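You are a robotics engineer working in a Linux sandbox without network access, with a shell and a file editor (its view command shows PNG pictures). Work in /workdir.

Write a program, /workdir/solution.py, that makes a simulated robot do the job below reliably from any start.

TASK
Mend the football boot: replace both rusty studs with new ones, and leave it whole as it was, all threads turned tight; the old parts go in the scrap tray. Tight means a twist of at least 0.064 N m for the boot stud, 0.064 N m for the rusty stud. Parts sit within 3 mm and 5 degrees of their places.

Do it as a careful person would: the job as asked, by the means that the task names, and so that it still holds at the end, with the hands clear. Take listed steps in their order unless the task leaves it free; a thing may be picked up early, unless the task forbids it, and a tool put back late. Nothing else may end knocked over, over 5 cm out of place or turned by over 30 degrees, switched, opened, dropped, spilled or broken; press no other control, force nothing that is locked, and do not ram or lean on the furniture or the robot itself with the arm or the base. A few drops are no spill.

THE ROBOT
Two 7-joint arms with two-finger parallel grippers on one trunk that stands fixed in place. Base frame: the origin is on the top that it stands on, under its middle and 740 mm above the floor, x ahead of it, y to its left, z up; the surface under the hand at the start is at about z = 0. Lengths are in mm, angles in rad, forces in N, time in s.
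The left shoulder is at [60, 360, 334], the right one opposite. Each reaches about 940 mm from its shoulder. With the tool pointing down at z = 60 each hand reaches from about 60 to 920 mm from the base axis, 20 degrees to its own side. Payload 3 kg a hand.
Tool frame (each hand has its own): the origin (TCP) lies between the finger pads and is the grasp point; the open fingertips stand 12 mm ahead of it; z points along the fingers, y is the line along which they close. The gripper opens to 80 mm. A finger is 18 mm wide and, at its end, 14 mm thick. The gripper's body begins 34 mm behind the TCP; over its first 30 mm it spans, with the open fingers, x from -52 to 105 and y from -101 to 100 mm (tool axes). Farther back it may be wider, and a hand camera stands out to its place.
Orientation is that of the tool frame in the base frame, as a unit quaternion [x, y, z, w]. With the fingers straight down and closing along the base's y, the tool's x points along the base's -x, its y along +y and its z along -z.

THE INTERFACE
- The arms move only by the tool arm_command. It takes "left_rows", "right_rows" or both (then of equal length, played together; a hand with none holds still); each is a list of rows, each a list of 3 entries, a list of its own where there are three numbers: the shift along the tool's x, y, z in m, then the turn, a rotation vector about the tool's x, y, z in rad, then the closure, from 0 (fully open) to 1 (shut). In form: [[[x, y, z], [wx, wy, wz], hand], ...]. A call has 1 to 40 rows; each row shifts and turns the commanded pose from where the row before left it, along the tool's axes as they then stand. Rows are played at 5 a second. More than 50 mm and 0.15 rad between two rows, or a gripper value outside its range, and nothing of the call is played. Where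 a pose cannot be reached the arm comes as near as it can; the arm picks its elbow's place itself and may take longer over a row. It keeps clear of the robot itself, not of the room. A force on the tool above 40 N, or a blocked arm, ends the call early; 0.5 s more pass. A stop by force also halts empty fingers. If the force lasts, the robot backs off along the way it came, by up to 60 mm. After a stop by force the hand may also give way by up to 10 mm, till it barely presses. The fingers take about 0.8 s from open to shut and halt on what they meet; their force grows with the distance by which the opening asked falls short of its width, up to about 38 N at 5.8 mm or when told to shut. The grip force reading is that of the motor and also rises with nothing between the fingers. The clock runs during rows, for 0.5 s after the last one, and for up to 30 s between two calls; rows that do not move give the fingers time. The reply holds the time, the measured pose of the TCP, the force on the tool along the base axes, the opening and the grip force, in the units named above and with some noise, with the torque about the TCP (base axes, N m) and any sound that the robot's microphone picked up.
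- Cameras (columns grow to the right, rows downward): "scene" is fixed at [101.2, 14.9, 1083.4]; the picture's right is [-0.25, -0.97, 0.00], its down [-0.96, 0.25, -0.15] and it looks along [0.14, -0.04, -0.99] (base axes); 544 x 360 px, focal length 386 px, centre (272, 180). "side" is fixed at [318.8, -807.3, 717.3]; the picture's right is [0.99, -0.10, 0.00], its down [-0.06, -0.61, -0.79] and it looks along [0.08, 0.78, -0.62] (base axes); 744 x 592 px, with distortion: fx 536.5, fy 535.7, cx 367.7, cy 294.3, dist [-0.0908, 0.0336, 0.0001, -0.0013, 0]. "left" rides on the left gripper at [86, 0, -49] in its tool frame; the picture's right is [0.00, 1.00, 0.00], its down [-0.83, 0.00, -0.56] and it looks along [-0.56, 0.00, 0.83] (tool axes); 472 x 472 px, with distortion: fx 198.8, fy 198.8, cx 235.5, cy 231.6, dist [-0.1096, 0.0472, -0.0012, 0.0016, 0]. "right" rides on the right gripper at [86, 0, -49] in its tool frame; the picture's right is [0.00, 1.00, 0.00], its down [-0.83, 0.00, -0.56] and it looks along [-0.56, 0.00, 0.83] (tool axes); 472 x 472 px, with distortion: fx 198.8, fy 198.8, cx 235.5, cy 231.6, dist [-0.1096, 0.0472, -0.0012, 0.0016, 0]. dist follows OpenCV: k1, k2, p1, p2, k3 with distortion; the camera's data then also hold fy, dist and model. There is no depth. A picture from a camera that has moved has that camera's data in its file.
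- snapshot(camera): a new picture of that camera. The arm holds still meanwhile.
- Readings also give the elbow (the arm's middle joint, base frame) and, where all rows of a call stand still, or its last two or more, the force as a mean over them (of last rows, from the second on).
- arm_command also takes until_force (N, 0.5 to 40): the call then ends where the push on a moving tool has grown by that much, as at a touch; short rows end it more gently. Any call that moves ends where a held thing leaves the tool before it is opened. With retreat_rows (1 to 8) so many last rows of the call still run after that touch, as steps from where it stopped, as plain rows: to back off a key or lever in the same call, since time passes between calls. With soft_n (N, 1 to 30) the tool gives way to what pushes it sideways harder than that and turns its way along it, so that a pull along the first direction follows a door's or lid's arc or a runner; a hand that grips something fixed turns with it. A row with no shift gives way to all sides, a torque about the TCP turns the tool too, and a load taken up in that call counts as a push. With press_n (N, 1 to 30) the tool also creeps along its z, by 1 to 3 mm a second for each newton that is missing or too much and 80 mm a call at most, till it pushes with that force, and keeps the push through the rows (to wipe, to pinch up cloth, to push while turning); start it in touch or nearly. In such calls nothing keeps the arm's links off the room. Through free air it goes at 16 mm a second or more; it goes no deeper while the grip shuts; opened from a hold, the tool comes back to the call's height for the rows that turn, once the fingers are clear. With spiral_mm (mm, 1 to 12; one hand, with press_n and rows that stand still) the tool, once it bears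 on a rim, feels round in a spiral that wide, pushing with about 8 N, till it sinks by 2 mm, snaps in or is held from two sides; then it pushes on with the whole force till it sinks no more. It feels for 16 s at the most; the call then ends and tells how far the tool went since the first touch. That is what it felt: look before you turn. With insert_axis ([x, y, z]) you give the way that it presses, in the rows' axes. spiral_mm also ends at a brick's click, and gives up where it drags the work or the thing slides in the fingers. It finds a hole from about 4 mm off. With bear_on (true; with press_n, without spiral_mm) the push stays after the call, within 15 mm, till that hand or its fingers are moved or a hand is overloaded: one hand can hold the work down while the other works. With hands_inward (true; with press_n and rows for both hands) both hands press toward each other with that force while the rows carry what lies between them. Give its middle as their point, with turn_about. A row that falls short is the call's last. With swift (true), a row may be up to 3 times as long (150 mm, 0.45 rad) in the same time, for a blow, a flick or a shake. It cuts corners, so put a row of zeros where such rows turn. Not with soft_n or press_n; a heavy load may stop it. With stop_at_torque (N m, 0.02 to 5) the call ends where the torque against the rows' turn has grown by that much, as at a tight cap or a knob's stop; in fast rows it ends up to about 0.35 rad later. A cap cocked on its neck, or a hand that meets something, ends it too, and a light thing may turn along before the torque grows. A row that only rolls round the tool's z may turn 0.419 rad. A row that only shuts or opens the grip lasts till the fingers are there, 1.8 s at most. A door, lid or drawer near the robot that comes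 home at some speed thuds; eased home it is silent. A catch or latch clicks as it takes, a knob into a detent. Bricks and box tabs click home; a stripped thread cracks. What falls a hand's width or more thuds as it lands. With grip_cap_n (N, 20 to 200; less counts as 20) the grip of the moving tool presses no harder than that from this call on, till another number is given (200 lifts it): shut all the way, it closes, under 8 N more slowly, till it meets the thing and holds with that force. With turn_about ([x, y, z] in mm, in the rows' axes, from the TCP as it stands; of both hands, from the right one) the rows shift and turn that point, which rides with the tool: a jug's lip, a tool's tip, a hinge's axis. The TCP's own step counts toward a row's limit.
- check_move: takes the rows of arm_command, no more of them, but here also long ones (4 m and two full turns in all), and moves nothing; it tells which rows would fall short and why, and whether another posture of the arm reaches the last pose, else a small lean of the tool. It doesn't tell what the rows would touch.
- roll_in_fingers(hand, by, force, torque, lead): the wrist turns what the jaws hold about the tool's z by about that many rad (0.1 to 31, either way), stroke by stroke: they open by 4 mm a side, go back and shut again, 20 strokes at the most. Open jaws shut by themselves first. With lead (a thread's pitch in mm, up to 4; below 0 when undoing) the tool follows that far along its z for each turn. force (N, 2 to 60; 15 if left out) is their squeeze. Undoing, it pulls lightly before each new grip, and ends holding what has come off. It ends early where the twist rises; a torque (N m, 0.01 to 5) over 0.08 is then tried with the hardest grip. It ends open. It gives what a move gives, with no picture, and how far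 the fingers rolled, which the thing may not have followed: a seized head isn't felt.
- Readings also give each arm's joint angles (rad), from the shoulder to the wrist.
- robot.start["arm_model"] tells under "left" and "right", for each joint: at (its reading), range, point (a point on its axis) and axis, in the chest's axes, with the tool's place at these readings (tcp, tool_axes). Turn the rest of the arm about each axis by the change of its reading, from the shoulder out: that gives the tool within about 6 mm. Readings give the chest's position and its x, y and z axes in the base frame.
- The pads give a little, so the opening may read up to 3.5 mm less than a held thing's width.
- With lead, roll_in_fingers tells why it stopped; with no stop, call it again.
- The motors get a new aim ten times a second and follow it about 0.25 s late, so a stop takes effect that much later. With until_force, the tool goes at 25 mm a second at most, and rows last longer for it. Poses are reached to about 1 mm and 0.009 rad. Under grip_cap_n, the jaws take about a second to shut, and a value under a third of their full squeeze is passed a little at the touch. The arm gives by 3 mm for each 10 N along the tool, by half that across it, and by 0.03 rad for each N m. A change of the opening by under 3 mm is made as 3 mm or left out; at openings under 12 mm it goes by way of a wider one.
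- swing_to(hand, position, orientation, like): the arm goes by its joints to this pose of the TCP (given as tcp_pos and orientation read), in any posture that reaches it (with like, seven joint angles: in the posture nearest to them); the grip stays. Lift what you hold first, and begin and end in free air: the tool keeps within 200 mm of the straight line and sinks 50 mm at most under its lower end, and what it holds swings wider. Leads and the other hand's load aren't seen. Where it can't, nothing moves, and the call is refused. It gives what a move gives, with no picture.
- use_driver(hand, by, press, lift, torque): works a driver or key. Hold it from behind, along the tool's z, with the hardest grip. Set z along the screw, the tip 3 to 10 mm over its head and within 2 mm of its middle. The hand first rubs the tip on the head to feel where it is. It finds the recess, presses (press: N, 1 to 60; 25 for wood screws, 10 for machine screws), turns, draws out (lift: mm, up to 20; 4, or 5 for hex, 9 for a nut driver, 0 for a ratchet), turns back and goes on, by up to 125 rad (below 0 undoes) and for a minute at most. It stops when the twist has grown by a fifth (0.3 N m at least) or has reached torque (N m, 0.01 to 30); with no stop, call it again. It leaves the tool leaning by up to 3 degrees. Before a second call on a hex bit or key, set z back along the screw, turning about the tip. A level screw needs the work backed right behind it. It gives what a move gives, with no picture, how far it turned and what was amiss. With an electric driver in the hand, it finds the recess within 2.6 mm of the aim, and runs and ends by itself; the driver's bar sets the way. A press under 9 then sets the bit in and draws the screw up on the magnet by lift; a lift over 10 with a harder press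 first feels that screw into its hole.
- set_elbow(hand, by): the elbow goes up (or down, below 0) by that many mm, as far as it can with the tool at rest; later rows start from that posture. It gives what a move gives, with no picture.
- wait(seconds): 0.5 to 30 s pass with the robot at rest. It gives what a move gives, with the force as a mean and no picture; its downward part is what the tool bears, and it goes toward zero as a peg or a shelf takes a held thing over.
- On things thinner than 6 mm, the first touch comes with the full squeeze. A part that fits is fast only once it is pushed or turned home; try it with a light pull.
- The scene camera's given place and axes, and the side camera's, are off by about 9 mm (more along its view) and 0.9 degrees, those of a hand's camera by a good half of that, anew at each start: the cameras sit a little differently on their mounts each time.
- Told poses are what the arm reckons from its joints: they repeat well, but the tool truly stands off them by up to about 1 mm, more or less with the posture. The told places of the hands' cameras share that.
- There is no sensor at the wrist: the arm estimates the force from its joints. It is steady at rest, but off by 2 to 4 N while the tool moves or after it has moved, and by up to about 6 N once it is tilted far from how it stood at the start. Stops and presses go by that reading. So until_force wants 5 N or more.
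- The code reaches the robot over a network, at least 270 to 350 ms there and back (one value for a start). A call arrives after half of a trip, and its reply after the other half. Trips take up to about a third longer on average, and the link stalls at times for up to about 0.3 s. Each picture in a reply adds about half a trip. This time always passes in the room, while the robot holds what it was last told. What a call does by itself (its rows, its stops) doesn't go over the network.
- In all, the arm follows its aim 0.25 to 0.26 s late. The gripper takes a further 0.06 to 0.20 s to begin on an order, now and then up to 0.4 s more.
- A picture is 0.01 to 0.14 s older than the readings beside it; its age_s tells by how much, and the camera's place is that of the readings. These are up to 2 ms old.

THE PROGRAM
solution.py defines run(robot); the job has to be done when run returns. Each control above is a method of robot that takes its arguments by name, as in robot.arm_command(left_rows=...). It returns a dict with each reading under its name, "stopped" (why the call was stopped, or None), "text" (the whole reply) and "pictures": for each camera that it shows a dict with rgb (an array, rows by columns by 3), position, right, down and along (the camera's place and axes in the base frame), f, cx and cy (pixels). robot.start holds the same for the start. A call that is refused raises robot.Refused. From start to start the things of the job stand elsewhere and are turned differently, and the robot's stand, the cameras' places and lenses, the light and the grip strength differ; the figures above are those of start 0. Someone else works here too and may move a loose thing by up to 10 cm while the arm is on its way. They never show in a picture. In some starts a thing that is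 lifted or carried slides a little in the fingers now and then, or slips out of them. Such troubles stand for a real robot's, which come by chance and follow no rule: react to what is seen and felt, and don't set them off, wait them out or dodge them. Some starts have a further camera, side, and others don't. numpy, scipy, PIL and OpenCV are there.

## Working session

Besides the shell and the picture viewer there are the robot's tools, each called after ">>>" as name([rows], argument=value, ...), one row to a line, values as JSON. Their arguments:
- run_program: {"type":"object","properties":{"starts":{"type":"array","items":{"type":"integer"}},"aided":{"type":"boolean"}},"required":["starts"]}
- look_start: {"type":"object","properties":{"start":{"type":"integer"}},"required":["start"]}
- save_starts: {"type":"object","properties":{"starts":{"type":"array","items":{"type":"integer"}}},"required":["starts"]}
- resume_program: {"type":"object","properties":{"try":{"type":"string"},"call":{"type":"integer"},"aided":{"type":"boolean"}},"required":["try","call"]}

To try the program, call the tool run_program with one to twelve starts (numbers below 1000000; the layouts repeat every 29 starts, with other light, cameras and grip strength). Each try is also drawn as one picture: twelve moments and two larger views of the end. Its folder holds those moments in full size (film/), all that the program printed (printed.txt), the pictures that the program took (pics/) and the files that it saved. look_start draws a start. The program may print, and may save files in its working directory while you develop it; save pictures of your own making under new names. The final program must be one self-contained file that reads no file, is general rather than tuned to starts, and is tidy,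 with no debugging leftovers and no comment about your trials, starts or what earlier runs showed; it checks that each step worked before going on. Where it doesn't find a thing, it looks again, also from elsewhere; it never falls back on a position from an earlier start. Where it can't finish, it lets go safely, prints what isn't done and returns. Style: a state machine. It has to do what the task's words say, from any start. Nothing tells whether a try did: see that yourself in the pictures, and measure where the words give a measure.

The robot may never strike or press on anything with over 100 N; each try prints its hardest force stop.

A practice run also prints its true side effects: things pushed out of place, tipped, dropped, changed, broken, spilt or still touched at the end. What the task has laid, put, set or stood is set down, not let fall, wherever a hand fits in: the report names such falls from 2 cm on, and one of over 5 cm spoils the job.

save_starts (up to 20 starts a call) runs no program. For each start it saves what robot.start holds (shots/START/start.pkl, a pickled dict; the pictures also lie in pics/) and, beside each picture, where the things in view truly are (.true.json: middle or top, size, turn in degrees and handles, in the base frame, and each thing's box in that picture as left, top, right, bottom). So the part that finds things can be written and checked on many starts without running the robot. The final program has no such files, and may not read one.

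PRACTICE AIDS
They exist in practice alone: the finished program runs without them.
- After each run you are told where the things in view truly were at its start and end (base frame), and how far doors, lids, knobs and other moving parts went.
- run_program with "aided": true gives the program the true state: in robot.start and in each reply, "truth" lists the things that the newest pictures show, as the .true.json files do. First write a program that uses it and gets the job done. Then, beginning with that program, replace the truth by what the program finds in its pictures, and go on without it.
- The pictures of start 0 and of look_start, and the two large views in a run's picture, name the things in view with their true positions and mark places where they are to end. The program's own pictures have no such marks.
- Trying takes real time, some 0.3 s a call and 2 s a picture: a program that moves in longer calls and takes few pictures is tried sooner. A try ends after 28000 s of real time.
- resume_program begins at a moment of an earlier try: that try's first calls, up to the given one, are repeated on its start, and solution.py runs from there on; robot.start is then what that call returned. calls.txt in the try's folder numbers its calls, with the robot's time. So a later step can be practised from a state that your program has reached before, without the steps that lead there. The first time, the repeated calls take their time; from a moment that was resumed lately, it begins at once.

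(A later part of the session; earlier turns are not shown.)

```bash
cd /workdir && cat src/i_job.py src/z_run.py
```

```text
# ---------------------------------------------------------------- the job

MOST_STEPS, MOST_TROUBLES = 150, 20
RUSTY_COUNT = 2
GOOD_MATCH = 0.6
PITCH, TIGHT = 0.8, 0.17                    # mm in a turn, N m
FULL_TURNS = 28.0                           # rad that a stud turns at least before it is home
OVERLOOKS = [((340, 260, 420), (170, 100, 420), (450, 60, 420)),
             ((280, 440, 420), (130, 190, 400), (320, 10, 440), (520, 330, 440))]
UNEXPLORED = [prism((170, 2000), (-2000, 2000), (0, LEAFLET_Z))] + wall_prisms(-330, 760, -700, 700)


class Job:
    """The state machine. Each state is a method that does a step, checks it and returns the next state."""

    def __init__(self, robot):
        self.robot, self.body, self.mounts = robot, Body(robot), {}
        self.boot = self.tray = self.block = None
        self.fixed, self.seats = [], []
        self.loose, self.spots, self.searches = [], [], 0     # studs seen from close by, and from afar only
        self.scrap, self.written_off = [], 0                  # rusty studs in the tray, and not to be found
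        self.hand = self.held = None                          # the held stud is given in the tool frame
        self.held_tilt = 0.0                                  # the tool's tilt at which it lies level
        self.seat = self.door = None                          # the seat worked on, and the one to hand on from

    # ------------------------------------------------------------ what is where

    def prisms(self, *without):
        if not self.boot:
            return UNEXPLORED
        return self.fixed + tray_prisms(self.tray) + [
            thing.prism() for thing in self.seats + self.loose if thing not in without]

    def seats_with(self, stud):
        return [seat for seat in self.seats if seat.stud == stud]

    def astray(self):
        """How many rusty studs are neither on the boot nor in the tray."""
        return max(RUSTY_COUNT - len(self.seats_with("rusty")) - len(self.scrap) - self.written_off, 0)

    def in_tray(self, point):
        return tray_floor(self.tray).distance(point * [1, 1, 0]) < 0

    def floor_at(self, point):
        """The height of what a loose thing at this place lies on."""
        low = np.array([point[0], point[1], 1.0])
        bases = [(boot_prisms(self.boot)[-1], PLATE_Z), (tray_floor(self.tray), TRAY_FLOOR_Z)]
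        bases += [(block_prisms(self.block)[0], BLOCK_Z)] if self.block else []
        return max([top for base, top in bases if base.distance(low) < 0], default=0.0)

    def look(self, hand):
        picture = self.robot.snapshot(camera=hand)["pictures"][hand]
        view = View(picture, hand, self.body.pose(hand), self.body.width(hand), {h: self.body.q(h) for h in HANDS})
        view.remount(self.mounts.get(hand, np.zeros(4)))
        return view

    def go_near(self, goals, without=(), hands=HANDS, short=0):
        self.body.withdraw()
        return self.body.go_near(self.body.plan(goals, self.prisms(*without), hands), short)

    def look_at(self, target, distances, hands=HANDS):
        hand, _ = self.go_near(looks_at(target, self.prisms() + ROBOT_FIXED, distances), hands=hands)
        return self.look(hand)

    def look_round(self, places):
        """Pictures from high over the bench, each hand taking its own side."""
        views = []
        for hand, place in product(HANDS, places):
            try:
                self.go_near(overlooks(*place * MIRROR[other_hand(hand)]), hands=[hand])
            except NoWay:
                continue
            views.append(self.look(hand))
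        return views

    def look_into_tray(self, hands=HANDS):
        """Finds the tray again, and the rusty studs in it."""
        for distances in ((240, 300, 360), (420, 360), (200, 260)):
            view = self.look_at(self.tray.pos + TRAY_RIM_Z * UP, distances, hands)
            tray, score = find_tray([view])
            if score > 0.35:
                moved, self.tray = norm(tray.pos - self.tray.pos) > 25, tray
                if score > 0.45 and not moved:
                    self.scrap = rust_in(view, tray)
                    return
        raise Trouble("the scrap tray is not to be seen")

    def note_spots(self, views):
        hiding = [p for p in self.prisms(*self.loose) if p.centre[2] > BLOCK_Z / 2]
        self.spots = [spot for spot in stud_spots(views, hiding, self.floor_at) if not self.in_tray(spot)]

    # ------------------------------------------------------------ the states

    def survey(self):
        """Finds the boot, the tray and all that is in the way."""
        views = []
        for places in OVERLOOKS:
            views += self.look_round(places)
            for hand in HANDS:
                own = [view for view in views if view.hand == hand]
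                if own:
                    self.mounts[hand], _ = find_mount(own[:3])
            for view in views:
                view.remount(self.mounts[view.hand])
            (boot, boot_score), (tray, tray_score) = find_boot(views), find_tray(views)
            places = [boot.point(x, y, SEAT_Z) for x, y in SEATS]
            rust = [rust_on(views, place) for place in places]
            least = sorted(rust)[-RUSTY_COUNT]
            if boot_score > 0.35 and tray_score > 0.35 and least > 0.4:
                break
        else:
            raise Trouble("the boot with its rusty studs and the scrap tray are not to be seen")
        (block, block_score), (leaflet, leaflet_score) = find_block(views), find_leaflet(views)
        self.boot, self.tray, self.block = boot, tray, block if block_score > 0.5 else None
        self.fixed = (boot_prisms(boot) + wall_prisms(*find_bench(views)) + (block_prisms(block) if self.block else [])
                      + (leaflet_prisms(leaflet) if leaflet_score > 0.5 else []))
        self.seats = [Seat(place, "rusty" if share >= least else "good") for place, share in zip(places, rust)]
        self.note_spots(views)
        return self.choose

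    def choose(self):
        """Old studs out first, then new ones in. A new stud is stood in the seat that is easiest to get at,
        and handed on from there as long as another seat is empty."""
        missing, standing = self.seats_with("missing"), self.seats_with("standing")
        if self.astray():
            return self.pick
        if self.seats_with("rusty"):
            self.seat = self.seats_with("rusty")[0]
            return self.unscrew
        if standing:
            self.seat = standing[0]
            return self.unscrew if missing and self.seat is self.door else self.tighten
        return self.pick if missing else self.check

    def unscrew(self):
        """Takes the stud out of a seat, with the hand that can best carry it on."""
        seat, body = self.seat, self.body
        rusty = seat.stud == "rusty"
        held = Stud(np.array([0, 0, 12.0]), tool_axes(0), rusty)
        target = (self.seats_with("missing") + [seat])[0]
        goals = tray_poses(held, self.tray, self.scrap) if rusty else top_grasps(target.pos, 20)
        onward = {hand: min([12.0] + [way.cost for way in body.plan(goals, self.prisms(target), [hand])])
                  for hand in HANDS}
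        hand, _ = self.go_near(top_grasps(seat.pos, 13.5 if rusty else 16.0), [seat], onward, short=2)
        was = seat.pos
        if rusty and not self.centre_on(hand, seat):
            seat.stud = "missing"
            return self.search
        steps = self.close_in(hand, seat.pos - was)
        for _ in range(6):
            if "come off" in self.turn_stud(hand, seat, by=-25, lead=-PITCH / 2):
                break
            body.feel_along(hand, [(steps[-1][0] + 0.5 * UP, body.pose(hand)[1])], GENTLE, 8)
        else:
            raise Trouble("the stud does not come off")
        body.grip(hand, 0)
        self.hand, self.held, self.held_tilt = hand, held, 0.0
        body.back_out(hand)
        seat.stud = "missing"
        return self.discard if rusty else self.insert

    def centre_on(self, hand, seat):
        """Measures a seat's place by its rusty stud; tells whether that is there. A hand camera judges best
        across the fingers, so it looks from two sides."""
        pos, rot = self.body.pose(hand)
        middle, views = seat.pos + MIDDLE * UP, []
        for roll in (-0.8, 0.8):
            self.body.glide(hand, [(pos, rot @ turn(2, roll))], BRISK)
            views.append(self.look(hand))
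        self.body.glide(hand, [(pos, rot)], BRISK)
        fits = [Patch(view, middle, "brown").fit(upright, middle, (0, 0.5)) for view in views]
        if min(match for _, match in fits) < GOOD_MATCH:
            if rust_on(views, seat.pos) > 0.3:
                raise Trouble("the rusty stud is not to be made out")
            return False
        across = np.array([unit(np.cross(stud.middle - view.pos, UP)) for (stud, _), view in zip(fits, views)])
        offsets = [line @ (stud.pos - seat.pos) for line, (stud, _) in zip(across, fits)]
        seat.pos = seat.pos + np.append(np.linalg.solve(across[:, :2], offsets), 0)
        return True

    def close_in(self, hand, shift):
        """Goes the last steps of an approach, which put the open fingers round a stud."""
        steps = self.body.amend(hand, shift)
        if not self.body.feel_along(hand, steps, GENTLE, 8):
            raise Trouble("the fingers do not get round the stud")
        return steps

    def turn_stud(self, hand, seat, **options):
        stopped = self.body.roll(hand, **options) or ""
        seat.turned += self.body.readings["fingers rolled"]
        if self.body.width(hand) < EMPTY:
            seat.stud = "rusty" if seat.stud == "rusty" else "missing"
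            raise Trouble("there is no stud between the fingers")
        return stopped

    def discard(self):
        """Sets the rusty stud down in the tray."""
        hand, body = self.hand, self.body
        for _ in range(4):
            try:
                _, goal = self.go_near(tray_poses(self.held, self.tray, self.scrap), hands=[hand], short=4)
            except NoWay:
                return self.set_down
            tray, score = find_tray([self.look(hand)])
            in_place = score > 0.3 and norm(tray.pos - self.tray.pos) < 18 and abs(np.sin(tray.yaw - self.tray.yaw)) < 0.3
            if in_place and self.lower(hand, goal):
                self.scrap.append(body.pose(hand)[0] * [1, 1, 0])
                self.let_go(goal.opening)
                return self.choose
            self.look_into_tray([hand])
        raise Trouble("the rusty stud cannot be set down in the tray")

    def lower(self, hand, goal):
        """Lowers what the hand holds till it touches; tells whether that is where it should be."""
        body = self.body
        here = body.pose(hand)[0]
        steps = [pose for pose in body.way_back[hand][:0:-1] if norm(pose[0] - goal.pos) < norm(here - goal.pos) + 1]
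        if not body.feel_along(hand, steps, force=8):
            return False
        body.feel_along(hand, [(goal.pos - 8 * UP, goal.rot)], TOUCHING, 6)
        return norm(body.pose(hand)[0] - goal.pos) < 8

    def let_go(self, opening):
        self.body.grip(self.hand, opening)
        self.held = None
        self.body.back_out(self.hand)

    def search(self):
        """Looks for loose studs again, each time from elsewhere."""
        self.loose = []
        if self.astray():
            self.look_into_tray()
        views = self.look_round(OVERLOOKS[self.searches % 2])
        self.searches += 1
        for x, y in ((-90, 90), (70, 90), (70, -90), (-90, -90)) if self.searches % 3 == 0 else ():
            try:
                views.append(self.look_at(self.boot.point(x, y), (260, 320)))
            except NoWay:
                continue
        tray, score = find_tray(views)
        if score > 0.35 and norm(tray.pos - self.tray.pos) > 15:
            self.tray = tray
        self.note_spots(views)
        return self.choose

    def inspect(self, spot):
        """Looks at a place from close by and notes the loose studs round it."""
        view = self.look_at(spot, (140, 180, 230, 290))
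        near = [speck for speck in specks(view, self.floor_at) if norm(speck - spot) < 110]
        self.loose = [stud for stud in self.loose if norm(stud.middle - spot) > 18]
        for point in [spot] + near:
            if all(norm(point - stud.middle) > 15 for stud in self.loose) and in_sight(view, point, self.fixed, 0):
                stud, match = fit_loose(view, point, self.floor_at(point))
                if match > GOOD_MATCH and not (stud.rusty and self.in_tray(point)):
                    self.loose.append(stud)
        self.spots = [other for other in self.spots if all(norm(other - stud.middle) > 18 for stud in self.loose)]

    def wanted_studs(self):
        rusty = self.astray() > 0
        needed = self.astray() or len(self.seats_with("missing"))
        while self.spots and sum(stud.rusty == rusty for stud in self.loose) < needed:
            try:
                self.inspect(self.spots.pop(0))
            except NoWay:
                continue
        return [stud for stud in self.loose if stud.rusty == rusty]

    def grasps(self, studs):
        """Approaches to loose studs: to fit one at once or, where that is not easy, to fetch it."""
        self.body.withdraw()
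        found = []
        for stud in studs:
            if not stud.rusty and abs(stud.axis[2]) < 0.5:
                found += self.body.plan(noted(fitting_grasps(stud), (stud, True)), self.prisms(stud))
        for stud in studs if all(approach.cost > 3.5 for approach in found) else ():
            prisms = self.prisms(stud)
            goals = [goal for hand in HANDS for goal in fetching_grasps(stud, Room(hand, prisms, PARKED[0]))]
            found += self.body.plan(noted(goals, (stud, False)), prisms, dict.fromkeys(HANDS, 2.0))
        return sorted(found, key=lambda approach: approach.cost)

    def pick(self):
        """Takes up a loose stud."""
        body, studs = self.body, self.wanted_studs()
        if not studs:
            if self.searches < 6:
                return self.search
            if not self.astray():
                return None
            self.written_off, self.searches = self.written_off + self.astray(), 0
            return self.choose
        hand, goal = body.go_near(self.grasps(studs), short=2)
        stud, fitting = goal.note
        view, shift = self.look(hand), np.zeros(3)
        if in_sight(view, stud.middle, self.fixed, 0):
            again, match = fit_loose(view, stud.middle, self.floor_at(stud.middle))
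            if match < 0.45 or norm(again.middle - stud.middle) > 8:
                self.inspect(stud.middle)
                return self.choose
            shift = goal.rot[:, 1] * (goal.rot[:, 1] @ (again.middle - stud.middle))
        self.loose.remove(stud)
        self.spots.insert(0, stud.middle)
        self.close_in(hand, shift)
        width = body.grip(hand, 0)
        self.hand, self.held, self.held_tilt = hand, stud.seen_from(*body.pose(hand)), np.degrees(np.arcsin(goal.rot[2, 0]))
        self.held.pos[1] = -MIDDLE * self.held.axis[1]
        body.back_out(hand)
        self.spots.pop(0)
        self.searches = 0
        if fitting and width < CORNERS + 0.5:
            return self.insert
        return self.discard if stud.rusty else self.set_down

    def set_down(self):
        """Lays the held stud on an open part of the bench, where it is easy to take up again."""
        hand, prisms = self.hand, self.prisms()
        spots = grid(np.arange(200, 561, 40), np.arange(-560, 561, 40), (0,))
        high = np.min([p.distance(spots + 60 * UP) for p in prisms + ROBOT_FIXED if p.centre[2] > 20], 0)
        low = np.min([p.distance(spots) for p in prisms], 0)
        merit = np.minimum(high, 190) + np.minimum(low, 100) - norm(spots - [330, 0, 0]) / 10
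        goals = []
        for _ in range(4):
            spot = spots[merit.argmax()]
            merit[norm(spots - spot) < 120] = -np.inf
            trials = [goal for yaw in YAWS[::2] for goal in noted(fitting_grasps(lying(spot + FLATS / 2 * UP, yaw)), yaw)]
            holds = [hold for h in HANDS for hold in footholds(Room(h, prisms, PARKED[0]), trials, PARKED[0], 12)]
            for yaw in YAWS:
                rot = tool_axes(yaw, self.held_tilt)
                if abs(rot[2] @ self.held.axis) > 0.7:
                    rot = tool_axes(yaw, 42 if self.held_tilt < 6 else -28)
                ease = [min([4.0] + [least for least, _, goal, _ in holds
                                     if np.cos(goal.note - bearing(rot @ self.held.axis) - off) > 0.95])
                        for off in (-0.5, 0, 0.5)]
                lowest = max(-(self.held.points() @ rot[2]).min(), TIP_AHEAD * -rot[2, 2] + FINGER_HALF * abs(rot[2, 0]))
                goals.append(Goal(spot + (lowest + FLOOR_GAP) * UP, rot, np.mean(ease), 36.0))
        _, goal = self.go_near(goals, hands=[hand], short=1)
        if not self.lower(hand, goal):
            raise Trouble("something is in the way of setting the stud down")
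        self.spots.insert(0, goal.pos * [1, 1, 0] + FLATS / 2 * UP)
        self.let_go(goal.opening)
        return self.choose

    def insert(self):
        """Stands the held stud in an empty seat."""
        hand, body = self.hand, self.body
        from_above = self.held.axis[2] < -0.7
        seats = [seat for seat in self.seats_with("missing") if not (from_above and seat is self.seat)] or [self.seat]
        goals = [goal for seat in seats for goal in noted(standing_poses(self.held, seat.pos), seat)]
        _, goal = self.go_near(goals, hands=[hand], short=1)
        seat = goal.note
        if not self.lower(hand, goal):
            raise Trouble("the stud does not come to rest on its seat")
        down = (-UP @ body.pose(hand)[1]).tolist()
        felt = body.play(hand, [STILL] * 3, press_n=6, spiral_mm=5, insert_axis=down) or ""
        off = body.pose(hand)[0] - goal.pos
        body.amend(hand, off * [1, 1, 0])
        if "sank" not in felt or not -5.5 < off[2] < 2.5:
            raise Trouble("the stud does not go into its seat")
        seat.stud, seat.turned, self.door = "standing", 0.0, None if from_above else seat
        self.let_go(goal.opening)
        return self.choose

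    def tighten(self):
        """Screws a standing stud home. One that jams on the way, or turns without end, is taken out again."""
        seat, body = self.seat, self.body
        hand, goal = self.go_near(top_grasps(seat.pos, 17.0), [seat], short=2)
        self.close_in(hand, np.zeros(3))
        tight = False
        while not tight and seat.turned < 3 * FULL_TURNS:
            before = seat.turned
            stopped = self.turn_stud(hand, seat, by=25, lead=PITCH, torque=TIGHT)
            if seat.turned - before < 1.3:
                if "torque" not in stopped:
                    raise Trouble(f"the stud cannot be turned: {stopped}")
                tight = True
        body.grip(hand, goal.opening)
        body.back_out(hand)
        if not tight or seat.turned < FULL_TURNS:
            return self.unscrew
        seat.stud = "good"
        return self.choose

    def check(self):
        """A last look: both rusty studs have to lie in the tray."""
        self.look_into_tray()
        return self.choose if self.astray() else None

    def recover(self):
        """After a trouble: gets the hands clear, and puts down what one of them still holds."""
        body = self.body
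        if self.held and body.opening[self.hand] > 0:
            self.held = None
        for hand in HANDS:
            if 0 < body.opening[hand] < 24:
                body.grip(hand, 26)
        body.withdraw()
        if self.held:
            return self.discard if self.held.rusty else self.set_down
        return self.choose if self.seats else self.survey

    def leave(self):
        """Puts down what is still held, and takes both arms away."""
        body = self.body
        if self.held and body.opening[self.hand] == 0:
            try:
                self.set_down()
            except Trouble:
                pos, rot = body.pose(self.hand)
                body.way_back[self.hand] = [(pos * [1, 1, 0], rot), (pos + 20 * UP, rot)]
                body.feel_along(self.hand, body.way_back[self.hand][:1], force=6)
                self.let_go(30)
        body.withdraw()
        for hand in HANDS:
            body.swing(Room(hand, self.prisms(), body.q(other_hand(hand))), PARKED[0], body.width(hand))

    def undone(self):
        if not self.seats:
            return ["the boot was not found, so no stud is replaced"]
        lacks = {"rusty": "a rusty stud is still on the boot", "missing": "a seat of the boot has no stud",
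                 "standing": "a new stud is not tight"}
        lost = ["a rusty stud is not in the scrap tray"] * (self.astray() + self.written_off)
        return [lacks[seat.stud] for seat in self.seats if seat.stud != "good"] + lost


def noted(goals, note):
    for goal in goals:
        goal.note = note
    return goals


def run(robot):
    job = Job(robot)
    state, troubles = job.survey, 0
    for _ in range(MOST_STEPS):
        try:
            state = state()
        except (Trouble, robot.Refused) as trouble:
            print(f"{state.__name__}: {trouble}")
            state, troubles = job.recover, troubles + 1
        if state is None or troubles > MOST_TROUBLES:
            break
    try:
        job.leave()
    except (Trouble, robot.Refused) as trouble:
        print(f"leave: {trouble}")
    for what in job.undone():
        print("Not done:", what)
```

```bash
cd /workdir && cat src/f_view.py src/g_find.py src/h_studs.py
```

```text
# ---------------------------------------------------------------- pictures

def blurred(image, sigma):
    return cv2.GaussianBlur(image.astype(np.float32), (0, 0), sigma)


def best_of(score, start, spans, rounds=4, count=600):
    """Climbs to a peak of the score, which takes many rows of parameters at once."""
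    random = np.random.default_rng(0)
    best, spans = np.array(start, float), np.array(spans, float)
    for _ in range(rounds):
        trials = np.vstack([best, best + random.uniform(-1, 1, (count, len(best))) * spans])
        scores = score(trials)
        best, spans = trials[scores.argmax()], spans / 2
    return best, scores.max()


def bench_colour(colour):
    """The commonest strong yellow: the measure against which all colours are taken."""
    yellow = colour[(np.abs(colour[..., 0] - 0.2) < 0.25) & (colour[..., 1] < -0.4) & (colour[..., 2] > 4.1)]
    middle = np.array([0.2, -0.8, 4.9], np.float32)
    for tolerance in (0.6, 0.2):
        alike = yellow[norm(yellow[:, :2] - middle[:2]) < tolerance]
        if len(alike) > 300:
            middle = np.median(alike, 0)
    return middle


# Colours as they differ from the bench's: lowest and highest redness, blueness and lightness.
COLOURS = {"bench": ((-0.2, 0.16), (-0.6, 0.17), (-1.5, 2)),
           "pale": ((-0.4, 0.03), (0.3, 2), (-0.7, 2)),
           "steel": ((-0.5, 0.06), (0.3, 2), (-1.0, 2)),
           "dark": ((-0.6, 0.2), (0.25, 2), (-4, -0.8)),
           "brown": ((0.1, 0.62), (-0.3, 0.4), (-1.5, 0.25)),
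           "red": ((0.45, 3), (0.25, 2), (-2, 1)),
           "wood": ((-0.02, 0.22), (0.15, 0.45), (-0.25, 0.6))}


class View:
    """A hand camera's picture, with the pose and the opening of the hand and both arms' joint angles."""

    def __init__(self, picture, hand, pose, width, q):
        self.picture, self.hand, self.pose, self.width, self.q = picture, hand, pose, width, q
        self.remount(np.zeros(4))
        rgb = picture["rgb"].astype(np.float32)
        logs = np.log(blurred(rgb, 0.7) + 6)
        colour = np.dstack([logs[..., 0] - logs[..., 1], logs[..., 2] - logs[..., 1],
                            blurred(np.log(rgb.mean(2) + 12), 0.6)])
        self.colour = colour - bench_colour(colour)
        self.red, self.blue, self.light = cv2.split(self.colour)

    def likeness(self, colour):
        """For each pixel, from 0 to 1, how well it has one of the COLOURS."""
        low, high = np.array(COLOURS[colour], np.float32).T
        return np.clip(0.5 + np.minimum(self.colour - low, high - self.colour) / [0.12, 0.16, 0.3], 0, 1).min(-1)

    def unhidden(self):
        """1 for the pixels that the hand itself does not cover, else 0."""
        pos, rot = self.pose
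        finger = np.vstack([grid((-11, 11), (-2, 15), (14,)), grid((-15, 15), (2, 33), (-40,))]) + [0, self.width / 2, 0]
        mask = np.ones(self.light.shape, np.float32)
        for part in (finger, finger * [1, -1, 1]):
            cv2.fillConvexPoly(mask, cv2.convexHull(self.project(pos + part @ rot.T).astype(np.int32)), 0)
        mask[int(self.project(pos + rot @ [30, 0, -33])[1]):] = 0
        return mask

    def remount(self, mount):
        """Takes the camera to sit off its told place by a shift along its own axes and a roll."""
        axes = np.column_stack([self.picture[name] for name in ("right", "down", "along")])
        self.pos, self.axes = self.picture["position"] + axes @ mount[:3], axes @ turn(2, mount[3])

    def pixels(self, seen):
        """Columns and rows of points given in the camera's axes; they lie outside the picture if not in view."""
        k1, k2, p1, p2, k3 = self.picture.get("dist", np.zeros(5))
        depth = np.maximum(seen[..., 2], 1e-3)
        x, y = np.clip(seen[..., 0] / depth, -2, 2), np.clip(seen[..., 1] / depth, -2, 2)
        r2 = x * x + y * y
        gain = 1 + r2 * (k1 + r2 * (k2 + r2 * k3))
        x, y = x * gain + 2 * p1 * x * y + p2 * (r2 + 2 * x * x), y * gain + 2 * p2 * x * y + p1 * (r2 + 2 * y * y)
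        f = self.picture["f"]
        return np.stack([x * f + self.picture["cx"], y * self.picture.get("fy", f) + self.picture["cy"]], -1)

    def project(self, points):
        return self.pixels((points - self.pos) @ self.axes)

    @staticmethod
    def sample(image, pixels):
        flat = pixels.reshape(-1, 2).astype(np.float32)
        rows = np.resize(flat, (len(flat) // 1024 + 1, 1024, 2))
        values = cv2.remap(image, rows, None, cv2.INTER_LINEAR, borderMode=cv2.BORDER_CONSTANT, borderValue=0)
        return values.reshape(-1, *image.shape[2:])[:len(flat)].reshape(pixels.shape[:-1] + image.shape[2:])


def pad_edges(width, reach):
    """Pairs of points just on and just off the black finger pads, in the tool frame."""
    front, back, thick = TIP_AHEAD, -2.9, 9.2
    edges = ([(FINGER_HALF, y, front, 0.5, 0, 0.8) for y in np.linspace(2.5, 7.5, 7)]
             + [(-FINGER_HALF, y, back, -0.5, 0, -0.8) for y in np.linspace(2.5, 7, 7)]
             + [(FINGER_HALF, thick, z, 0, 1, 0) for z in np.linspace(-1, 9, 7)]
             + [(x, thick - 0.9, back, 0, 1, 0) for x in (-6, -3, 0, 3)])
    edges = np.array(edges, float) + [0, width / 2, 0, 0, 0, 0]
    edges = np.vstack([edges, edges * [1, -1, 1, 1, -1, 1]])
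    return np.array([edges[:, :3] - reach * edges[:, 3:], edges[:, :3] + reach * edges[:, 3:]])


def find_mount(views):
    """How a hand's camera really sits, told by where its pictures show the finger pads."""
    def contrast(mounts, reach):
        total = 0
        for view in views:
            view.remount(np.zeros(4))
            pos, rot = view.pose
            seen = (pos + pad_edges(view.width, reach).reshape(-1, 3) @ rot.T - view.pos) @ view.axes
            seen = (seen - mounts[:, None, :3]) @ turn(2, mounts[:, 3])
            on, off = np.split(view.sample(view.light, view.pixels(seen)), 2, 1)
            total = total + np.sqrt(np.clip(off - on, 0, 1.5) + 0.05).mean(1) - 0.3 * (on.mean(1) + 1)
        return total / len(views)

    shifts = grid(np.arange(-14, 15), np.arange(-14, 15), np.arange(-20, 21, 2), (0,))
    mount = shifts[contrast(shifts, 1.5).argmax()]
    return best_of(lambda mounts: contrast(mounts, 0.6), mount, (1.2, 1.2, 2.5, 0.025), rounds=5)


# ---------------------------------------------------------------- finding the large things

MAP_CORNER, MAP_SIZE, MAP_CELL = np.array([-330.0, -960.0]), (380, 640), 3.0


def map_points(z):
    cells = np.moveaxis(np.indices(MAP_SIZE), 0, -1) * MAP_CELL + MAP_CORNER
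    return np.dstack([cells, np.full(MAP_SIZE, float(z))])


def top_map(views, colour, z):
    """How much the pictures show a colour at height z, from -1 to 1; 0 where none of them looks."""
    total, weight = 0.0, 0.02
    for view in views:
        points = map_points(z)
        pixels = view.project(points)
        trust = view.sample(view.unhidden(), pixels) * np.clip(300 / norm(points - view.pos), 0, 1) ** 3
        total, weight = total + trust * (2 * view.sample(view.likeness(colour), pixels) - 1), weight + trust
    return (total / weight).astype(np.float32)


def locate(views, signs, yaws):
    """The place that agrees best with the signs of a thing, and how well, from -1 to 1.
    A sign is (colour, height, weight, points that have this colour, or lack it if the weight is below 0)."""
    sharp = {(colour, z): None for colour, z, _, _ in signs}
    sharp = {key: top_map(views, *key) for key in sharp}
    soft = {key: blurred(image, 1.5) for key, image in sharp.items()}

    def agreement(places, maps):
        cells, spin = (places[:, :2] - MAP_CORNER) / MAP_CELL @ [1j, 1], np.exp(-1j * places[:, 2])
        total = 0
        for colour, z, weight, points in signs:
            at = (cells[:, None] + spin[:, None] * (points @ [1j, 1] / MAP_CELL)).astype(np.complex64)
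            total = total + weight * View.sample(maps[colour, z], at[..., None].view(np.float32)).mean(1)
        return total / sum(abs(sign[2]) for sign in signs)

    spots = grid(np.arange(-100, 700, 12), np.arange(-700, 700, 12))
    tries = [np.column_stack([spots, np.full(len(spots), yaw)]) for yaw in yaws]
    tries = sorted(((places[scores.argmax()], scores.max()) for places in tries for scores in [agreement(places, soft)]),
                   key=lambda pair: -pair[1])
    best, score = max((best_of(lambda places: agreement(places, sharp), start, (12, 12, 0.15), 5, 300)
                       for start, _ in tries[:3]), key=lambda pair: pair[1])
    return Place(np.array([best[0], best[1], 0.0]), best[2]), score


def rectangle(length, width, step=12.0):
    """Points along the outline of a rectangle."""
    xs, ys = (np.linspace(-side / 2, side / 2, int(side / step) + 2) for side in (length, width))
    return np.vstack([grid(xs, ys[[0, -1]]), grid(xs[[0, -1]], ys[1:-1])])


def sole_outline(grown):
    xs, halves = np.array([(-136, 0), (-130, 17), (-120, 30), (-100, 41), (-80, 46.5), (-50, 48.5), (-20, 45.5), (10, 42),
                           (55, 38.3), (80, 38), (100, 36), (120, 27), (133, 14), (138, 0)]).T
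    points = np.vstack([np.column_stack([xs, halves]), np.column_stack([xs, -halves])[-2:0:-1]])
    along = unit(np.roll(points, -1, 0) - np.roll(points, 1, 0))
    return points + grown * along[:, ::-1] * [-1, 1]


def find_boot(views):
    across = np.arange(-30, 31, 12)
    signs = [("pale", SOLE_Z, 1.0, sole_outline(-4)), ("pale", SOLE_Z, -1.0, sole_outline(4)),
             ("brown", SOLE_Z + 2, 0.7, grid((32, 46), across)), ("pale", SOLE_Z, 0.4, grid((23, 55), across))]
    return locate(views, signs, np.radians(np.arange(0, 360, 7.5)))


def find_tray(views):
    length, width = TRAY_SIZE
    signs = [("red", TRAY_RIM_Z, 1.0, rectangle(length - 8, width - 8)),
             ("red", TRAY_RIM_Z, -0.6, rectangle(length + 14, width + 14))]
    return locate(views, signs, np.radians(np.arange(0, 180, 10)))


def find_block(views):
    signs = [("wood", BLOCK_Z, 1.0, rectangle(BLOCK_SIZE - 10, BLOCK_SIZE - 10)),
             ("bench", BLOCK_Z, 0.6, rectangle(BLOCK_SIZE + 20, BLOCK_SIZE + 20))]
    return locate(views, signs, np.radians(np.arange(0, 90, 15)))


def find_leaflet(views):
    half = LEAFLET_WIDTH / 2
    across = np.linspace(12 - half, half - 12, 16)
    signs = [("bench", 0, 1.0, grid((-9,), across)), ("pale", 0, 1.0, grid((9,), across))]
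    for z in (30, 90):
        back = (z * LEAFLET_DEPTH / LEAFLET_Z,)
        signs += [("pale", z, 0.4, grid(back, (8 - half, half - 8))), ("bench", z, 0.4, grid(back, (-8 - half, half + 8)))]
    return locate(views, signs, np.radians(np.arange(0, 360, 4)))


def find_bench(views):
    """The back, front, right and left edges of the bench, as far as it is seen."""
    bare = np.max([top_map([view], "bench", 0) for view in views], 0) > 0.2
    pieces, _ = ndimage.label(ndimage.binary_opening(bare, iterations=3))
    seen = map_points(0)[pieces == np.bincount(pieces[pieces > 0]).argmax()]
    return seen[:, 0].min(), seen[:, 0].max(), seen[:, 1].min(), seen[:, 1].max()


# ---------------------------------------------------------------- finding studs

def rings(corners, *radii_and_heights):
    angles = (np.arange(corners) + 0.5) * 2 * np.pi / corners
    return np.array([radius * heading(a) + z * UP for radius, z in radii_and_heights for a in angles])


# Points whose hulls are a stud's hexagon, cone and thread, as they look.
STUD_PARTS = [rings(6, (9.2, 0), (9.2, 9)), rings(12, (7.4, 9), (6.3, 14.5), (4, HEAD)),
              rings(8, (THREAD_RADIUS, -THREAD), (THREAD_RADIUS, 0))]


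def lying(middle, angle):
    rot = np.column_stack([heading(angle + np.pi / 2), UP, heading(angle)])
    return Stud(middle - rot[:, 2] * MIDDLE, rot)


def on_tip(middle, angle):
    return Stud(middle + UP * MIDDLE, tool_axes(angle))


def upright(middle, angle):
    return Stud(middle - UP * MIDDLE, turn(2, angle))


def in_sight(view, point, prisms, margin):
    """Whether the line of sight to a point passes all prisms and both arms."""
    sight = view.pos - point
    ray = point + np.arange(14, norm(sight) - 60, 8)[:, None] * unit(sight)
    arms = [norm(ray[:, None] - link_balls(hand, view.q[hand])) - LINK_BALLS[:, 4] for hand in HANDS]
    return (view.sample(view.unhidden(), view.project(point[None]))[0] > 0.9
            and all(gap.min(initial=np.inf) > margin for gap in arms + [p.distance(ray) for p in prisms + ROBOT_FIXED]))


def rust_on(views, seat):
    """How much rust the pictures show over a seat, from 0 to 1."""
    points = seat + rings(6, (3, 6), (3, 12))
    seen = [view.sample(view.unhidden(), view.project(points)) for view in views]
    like = [view.sample(view.likeness("brown"), view.project(points)) for view in views]
    return np.sum(np.multiply(seen, like)) / (np.sum(seen) + 1e-6)


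def rust_in(view, tray):
    """The places of the rusty studs in the tray. A speck of twice a stud's size counts for two."""
    xs, ys = (np.arange(4 - side / 2, side / 2 - 4) for side in TRAY_SIZE)
    points = (tray.pos + grid(xs, ys, (TRAY_FLOOR_Z + 10,)) @ tray.axes.T).reshape(len(xs), len(ys), 3)
    rust = view.sample(view.likeness("brown") * view.unhidden(), view.project(points)) > 0.5
    pieces, count = ndimage.label(ndimage.binary_opening(rust, iterations=3))
    pieces = [points[pieces == number + 1] * [1, 1, 0] for number in range(count)]
    return [piece.mean(0) for piece in pieces for least in (90, 360) if len(piece) > least]


def specks(view, floor_at):
    """The middles of the specks of steel or rust in a picture that are as large as a stud."""
    points = map_points(FLATS / 2)
    for colour in ("steel", "brown"):
        image = view.sample(view.likeness(colour), view.project(points))
        pieces, _ = ndimage.label(ndimage.binary_opening(image > 0.5, np.ones((3, 3))))
        for number, box in enumerate(ndimage.find_objects(pieces), 1):
            if max(pieces[box].shape) * MAP_CELL < 55:
                piece = points[box][pieces[box] == number]
                middle = piece.mean(0)
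                if 130 < len(piece) * MAP_CELL ** 2 < 1000:
                    yield middle + (view.pos - middle) * floor_at(middle) / (view.pos - middle)[2]


def stud_spots(views, prisms, floor_at):
    """Where loose studs seem to be; those on which the pictures agree best come first."""
    def shows(view, point):
        return norm(view.pos - point) < 650 and in_sight(view, point, prisms, 2)

    found = [(view, middle) for view in views for middle in specks(view, floor_at) if shows(view, middle)]
    found.sort(key=lambda pair: norm(pair[0].pos - pair[1]))
    spots = []
    for _, middle in found:
        if all(norm(middle - spot) > 18 for _, spot in spots):
            agreeing = sum(norm(other - middle) < 18 for _, other in found)
            spots.append((agreeing / (0.5 + sum(shows(view, middle) for view in views)), middle))
    return [spot for _, spot in sorted(spots, key=lambda pair: -pair[0])]


class Patch:
    """A picture's part round a point, as if looked at straight, and how far it stands out from the ground there."""
    SIZE, CELL = 200, 0.25

    def __init__(self, view, middle, colour=None):
        sight = unit(middle - view.pos)
        right = unit(np.cross(view.axes[:, 1], sight))
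        self.eye, self.axes = view.pos, np.column_stack([right, np.cross(sight, right), sight])
        self.focal = norm(middle - view.pos) / self.CELL
        cells = np.moveaxis(np.indices((self.SIZE, self.SIZE))[::-1], 0, -1) - self.SIZE / 2
        pixels = view.project(middle + self.CELL * cells @ self.axes[:, :2].T)
        self.colour, self.seen = view.sample(view.colour, pixels), view.sample(view.unhidden(), pixels) > 0.9
        if colour:
            self.odd = view.sample(view.likeness(colour), pixels)
        else:
            apart = self.colour - (np.median(self.colour[self.seen], 0) if self.seen.any() else 0)
            apart = np.maximum(norm(apart[..., :2]) / 0.24, apart[..., 2] / 0.5)
            self.odd = np.minimum(np.clip(apart - 0.5, 0, 1), 1 - view.sample(view.likeness("bench"), pixels) ** 2)

    def outline(self, stud):
        mask = np.zeros(self.odd.shape, np.uint8)
        for part in STUD_PARTS:
            seen = (stud.pos + part @ stud.rot.T - self.eye) @ self.axes
            pixels = seen[:, :2] / seen[:, 2:] * self.focal + self.SIZE / 2
            cv2.fillConvexPoly(mask, cv2.convexHull((pixels * 8).astype(np.int32)), 1, shift=3)
        return mask

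    def match(self, stud):
        """From 0 to 1: how well the stud's outline parts what stands out from what does not."""
        inside = self.outline(stud)
        rim = cv2.dilate(inside, np.ones((25, 25), np.uint8)) - inside
        return cv2.mean(self.odd, inside * self.seen)[0] - cv2.mean(self.odd, rim * self.seen)[0]

    def fit(self, stance, middle, angles):
        """The stud of this stance that matches best, moved on the level from the given middle, and its match."""
        def placed(x):
            return stance(middle + [x[0], x[1], 0], x[2] / 10)

        def climb(start, tolerance):
            simplex = np.vstack([start, start + 12 * tolerance * np.eye(3)])
            return optimize.minimize(lambda x: -self.match(placed(x)), start, method="Nelder-Mead",
                                     options=dict(initial_simplex=simplex, xatol=tolerance, fatol=1))

        rough = min((climb(np.array([0, 0, 10 * angle]), 0.3) for angle in angles), key=lambda result: result.fun)
        best = climb(rough.x, 0.06)
        stud = placed(best.x)
        stud.rusty = cv2.mean(self.colour, self.outline(stud))[0] > 0.12
        return stud, -best.fun


def fit_loose(view, middle, floor):
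    """The loose stud near a point, and how well it matches the picture."""
    patch = Patch(view, middle)
    return max(patch.fit(lying, np.array([*middle[:2], floor + FLATS / 2]), YAWS[::3]),
               patch.fit(on_tip, np.array([*middle[:2], floor + HEAD - MIDDLE]), (0, 0.5)), key=lambda fit: fit[1])
```

```bash
cd /workdir && cat dev/log.py dev/drun.py dev/L.sh dev/b.sh dev/env.py; cat tmp/feas.py; echo; cat tmp/feas2.py
```

```text
# ======== dev logging
import pickle, time
np.set_printoptions(precision=2, suppress=True, linewidth=200)
def log(*a):
    with open('log.txt','a') as f: print(*a,file=f)
class Logged:
    def __init__(s, robot):
        s.r=robot; s.start=robot.start; s.Refused=robot.Refused; s.n=0; s.last=robot.start; s.truth=robot.start.get('truth'); s.quiet=True
    def __getattr__(s, name):
        def f(**k):
            s.n+=1
            try: r=getattr(s.r,name)(**k)
            except s.Refused as e:
                log(f'[{s.n}] {name} REFUSED',str(e)[:200]); raise
            if name=='snapshot':
                s.truth=r.get('truth')
                pickle.dump({**{a:b for a,b in s.last.items() if a!='arm_model'},**r},open(f's{s.n:03d}.pkl','wb'))
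                log(f'[{s.n}] snap',k['camera']); return r
            if name=='check_move':
                if 'every row' not in r['text']: log(f'[{s.n}] check',r['text'][:200])
                return r
            s.last=r
            h=k.get('hand') or ('left' if 'left_rows' in k else 'right')
            extra=[l for l in r['text'].split('\n') if l.strip() and not l.startswith(('left_','chest','right_','left j','right j','time'))]
            opt={a:b for a,b in k.items() if a not in('hand','left_rows','right_rows','position','orientation','like')}
            n=len(k.get(h+'_rows',[])) or ''
            dq='dq %.2f'%np.abs(np.array(k['like'])-r[h+'_joint angles']).max() if 'like' in k else ''
            log(f'[{s.n}] t{r["time"]:.0f} {name[:5]} {h[0]} {n} {opt or ""} ->',r[h+'_tcp_pos'],'w',r[h+'_width'],'F',r[h+'_force'],dq,*extra,*(['q',np.array(r[h+'_joint angles'])] if dq else []))
            return r
        return f
def true_studs(truth):
    out=[]
    for t in truth:
        if 'stud' in t['name']:
            R=turn(2,np.radians(t['yaw']))@turn(0,np.radians(t['tilt']))
            out.append(Stud(np.array(t['centre'],float)-R[:,2]*6.5,R,t['name']=='rusty stud'))
    return out
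def show(robot,near,rad=40):
    print('   truth',[(t['name'][:5],t['centre'],t['yaw'],t['tilt'],t['foot_top_z']) for t in robot.truth if 'stud' in t['name'] and norm(np.array(t['centre'])-near)<rad])
def held(robot,b,h):
    p,R=b.pose(h)
    for s in true_studs(robot.truth):
        if norm(s.pos-p)<28: print('   in tool: base',(s.pos-p)@R,'axis',s.axis@R,'x',s.rot[:,0]@R,'world',s.pos,s.axis)

# ======== dev run
import traceback
def tstuds(robot): return true_studs(robot.truth or [])
def near_true(robot,p):
    S=tstuds(robot)
    return min(S,key=lambda s:norm(s.middle-p)) if S else None
def run(robot):
    robot=Logged(robot); job=Job(robot); state=job.survey; n=0
    g=globals(); fl=g['fit_loose']
    def fit2(view,middle,floor):
        s,m=fl(view,middle,floor); t=near_true(robot,s.middle)
        log('  fit %.2f'%m,s.middle.round(),'ax',s.axis.round(1),'rusty' if s.rusty else '','' if t is None else 'err %s tool %s ang %.0f'%((s.middle-t.middle).round(1),((s.middle-t.middle)@view.pose[1]).round(1),np.degrees(np.arccos(min(1,abs(s.axis@t.axis))))))
        return s,m
    g['fit_loose']=fit2
    gn=job.body.go_near
    def gn2(A,short=0):
        h,goal=gn(A,short); a=[a for a in A if a.goal is goal and a.room.hand==h][0]
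        log('  near',h[0],'#%d/%d c%.1f'%([x is a for x in A].index(True),len(A),a.cost),goal.pos.round(),'y%.0f t%.0f o%.0f n%d'%(np.degrees(bearing(goal.rot[:,0])),np.degrees(np.arcsin(goal.rot[2,0])),goal.opening,len(a.path)))
        return h,goal
    job.body.go_near=gn2
    lo=job.lower
    def lo2(h,goal):
        if robot.truth is not None:
            job.look(h); t=near_true(robot,job.body.pose(h)[0]); t=(t or job.held).seen_from(*job.body.pose(h))
            log('  before lowering: held mid',job.held.middle.round(1),job.held.axis.round(2),'true',t.middle.round(1),t.axis.round(2),'w',job.body.width(h))
        return lo(h,goal)
    job.lower=lo2
    bo=job.body.back_out
    def bo2(h):
        had=len(job.body.way_back[h])>1; bo(h)
        if had and job.held is not None and h==job.hand and robot.truth:
            job.look(h); t=near_true(robot,job.body.pose(h)[0]); t=(t or job.held).seen_from(*job.body.pose(h))
            log('  held mid',job.held.middle.round(1),job.held.axis.round(2),'true',t.middle.round(1),t.axis.round(2),'w',job.body.width(h))
    job.body.back_out=bo2
    troubles=0
    while state and n<90 and troubles<8:
        n+=1; log('##',state.__name__,'call',robot.n,'t%.0f'%job.body.readings['time'])
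        try:
            was=state.__name__; state=state()
            if was in('survey',): log('  seats',[(s.stud,s.pos.round(1).tolist()) for s in job.seats if s.stud!='good'],'spots',[s.round().tolist() for s in job.spots[:4]],job.mounts)
            if was in('unscrew','tighten'): log('  seat',job.seat.stud,job.seat.pos.round(1),'turned %.1f'%job.seat.turned)
            if was in('check','search'): log('  scrap',[p.round() for p in job.scrap],'spots',[s.round().tolist() for s in job.spots[:6]])
        except (Trouble,robot.Refused) as e:
            log('TROUBLE',e); print('TROUBLE',was,robot.n,e); state=job.recover; troubles+=1
        except Exception:
            traceback.print_exc(); return
    job.leave(); print('undone',job.undone(),'states',n)
#!/bin/bash
# condensed log
sed -e "s,stops so far: [0-9]*. the hardest at [0-9]* N,," -e 's/ q \[.*$//' -e 's/; the commanded pose now.*$//' -e 's/the force on the tool changed by as much as was asked/FORCE/' -e "s/{'until_force': \([0-9]*\)}/u\1/" -e 's/ (right hand)//; s/ (left hand)//' "$1" | cut -c1-${2:-230}
#!/bin/bash
# usage: b.sh files...   (concatenates into solution.py)
cd /workdir; cat "$@" > solution.py; python3 -c "import ast;ast.parse(open('solution.py').read())"; wc -l solution.py
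import glob,os,sys
os.chdir('/workdir')
exec(''.join(open(f).read() for f in sorted(glob.glob('src/[a-y]_*.py'))+['dev/log.py']))
sys.path.insert(0,'/workdir/dev'); from mont import mont
exec(open('dev/layouts.py').read())
def load(f,h=None):
    r=pickle.load(open(f,'rb')); h=h or list(r['pictures'])[0]
    v=View(r['pictures'][h],h,(np.array(r[h+'_tcp_pos']),Rotation.from_quat(r[h+'_orientation']).as_matrix()),r[h+'_width'],{x:np.array(r[x+'_joint angles']) for x in HANDS}); v.truth=r.get('truth'); v.r=r; v.f=f
    return v
def run_views(d,calib=True):
    V=[load(f) for f in sorted(glob.glob(d+'/s[0-9]*.pkl'))]
    if os.path.exists(d+'/tags.pkl'):
        i,tags=pickle.load(open(d+'/tags.pkl','rb'))
        for v in V: v.tag=tags.get(int(v.f[-7:-4]),''); v.layout=i
    if calib:
        for h in HANDS:
            vs=[v for v in V if v.hand==h]
            if not vs: continue
            m,s=find_mount(vs[:3])
            for v in vs: v.remount(m); v.mount=m
    return V
def crop(v,X,half=40,s=4,pts=None,lines=None):
    u=v.project(np.asarray(X,float)); x0,y0=int(u[0])-half,int(u[1])-half
    M=np.array([[s,0,-x0*s+(s-1)/2],[0,s,-y0*s+(s-1)/2]],float)
    im=cv2.warpAffine(np.ascontiguousarray(v.picture['rgb'][:,:,::-1]),M,(2*half*s,2*half*s),flags=cv2.INTER_CUBIC)
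    for P,c in (pts or []):
        for p in np.asarray(P).reshape(-1,2)*s+M[:,2]: cv2.circle(im,(int(round(p[0])),int(round(p[1]))),1,c,-1)
    return im
exec(open('/workdir/dev/env.py').read())
def world(i):
    boot,tray,leaf,studs,walls=layout(i)
    block=Place(boot.point(-270,-81),0)
    fixed=boot_prisms(boot)+tray_prisms(tray)+block_prisms(block)+(leaflet_prisms(leaf) if leaf else [])+wall_prisms(*walls)
    def pr(skip=()): return fixed+[post(boot.point(*x),10,163) for k,x in enumerate(SEATS) if k not in skip]
    return boot,tray,leaf,studs,pr
_w=ways_to
def ways_to(g,p,h,q): return _w(g,p,dict.fromkeys(h,0.),q)
# def wt
Q={h:PARKED[0] for h in HANDS}
def desc(A):
    if not A: return 'NONE'
    a=A[0]; r=a.goal.rot
    return '%s c%.1f y%.0f t%.0f o%.0f n%d'%(a.room.hand[0],a.cost,np.degrees(bearing(r[:,0])),np.degrees(np.arcsin(r[2,0])),a.goal.opening,len(a.path))
if __name__=='__main__' and len(sys.argv)>1:
  for i in map(int,sys.argv[1:]):
    boot,tray,leaf,studs,pr=world(i); out=[]; t0=time.time()
    for k,s in enumerate(studs):
        P=pr()+[studs[1-k].prism()]
        L=ways_to(looks_at(s.middle,pr()+ROBOT_FIXED,(140,180,230,290)),P+[s.prism()],HANDS,Q)
        A=ways_to(fitting_grasps(s),P,HANDS,Q) if abs(s.axis[2])<.5 else []
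        o='look %.0f '%norm(L[0].goal.pos+L[0].goal.rot@CAMERA_AT-s.middle) if L else 'NOLOOK '
        o+='fit '+desc(A)
        if not A or A[0].cost>4:
            A=ways_to([g for h in HANDS for g in fetching_grasps(s,Room(h,P,PARKED[0]))],P,HANDS,Q)
            o+=' fetch '+desc(A)
        out.append(o)
    print(i,' | '.join(out),'t%.0f'%(time.time()-t0),flush=True)

import sys; args=sys.argv[1:]; sys.argv=sys.argv[:1]
exec(open('/workdir/tmp/feas.py').read())
top=Stud(np.array([0,0,14.]),tool_axes(0))
s0=lying(np.array([0,0,8.]),0); g=fitting_grasps(s0)[0]; side=s0.seen_from(g.pos,g.rot)
def c(A): return '%.1f'%A[0].cost if A else ' - '
for i in map(int,args):
    boot,tray,leaf,studs,pr=world(i); t0=time.time(); o=''
    o+=' tray '+' '.join(c(ways_to(tray_poses(top,tray,[]),pr(),[h],Q)) for h in HANDS)
    for k in (0,5):
        seat=boot.point(*SEATS[k],SEAT_Z); P=pr([k])+[post(seat,10,SEAT_Z)]
        o+=' | top%d '%k+' '.join(c(ways_to(top_grasps(seat,14),P,[h],Q)) for h in HANDS)
        o+=' ins '+' '.join(c(ways_to(standing_poses(side,seat),P,[h],Q)) for h in HANDS)
    print(i,o,'t%.0f'%(time.time()-t0),flush=True)
```

```bash
cd /workdir && ls runs | tail -12; grep -n "spiral" runs/034_start58/log.txt | cut -c1-600 | head; grep -n "spiral" runs/034_start57/log.txt | cut -c1-600 | head
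```

```text
029_start29
029_start47
030_start47
031_start47
032_start47
033_start47
034_start30
034_start33
034_start36
034_start45
034_start57
034_start58
247:[189] t738 arm_c l 3 {'press_n': 6, 'spiral_mm': 5, 'insert_axis': [-0.9790688714882547, -0.0021014184574588146, 0.20351837490305952]} -> [279.6, -80.1, 158.5] w 16.8 F [0.1, 4.7, 8.9]  the left tool went since the first touch: [0.4, -0.1, -0.4]
370:[295] t1012 arm_c l 3 {'press_n': 6, 'spiral_mm': 5, 'insert_axis': [-0.9777259155712605, 0.007659341296648525, 0.20974596184728111]} -> [278.6, -77.5, 158.7] w 15.1 F [0.3, -4.5, 2.2]  the left tool went since the first touch: [-0.1, 1.6, -1.2]
418:[331] t1091 arm_c l 3 {'press_n': 6, 'spiral_mm': 5, 'insert_axis': [-0.9771694242746103, -0.011868422183298089, 0.21212981124232744]} -> [279.3, -79.7, 158.7] w 16.9 F [2.1, -3.5, 2.9]  the left tool went since the first touch: [0.1, 0.0, 0.0] stopped in row 3 (left hand): it sank and bears again, or is held from two sides; the commanded pose is now the measured one
446:[353] t1188 arm_c r 3 {'press_n': 6, 'spiral_mm': 5, 'insert_axis': [0.0008913217041831168, 0.004380666312935857, 0.9999900076042134]} -> [225.4, 107.3, 161.3] w 14.9 F [1.8, -1.0, 0.3]  the right tool went since the first touch: [0.0, 0.0, -0.1] stopped in row 3 (right hand): it sank and bears again, or is held from two sides; the commanded pose is now the measured one
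```

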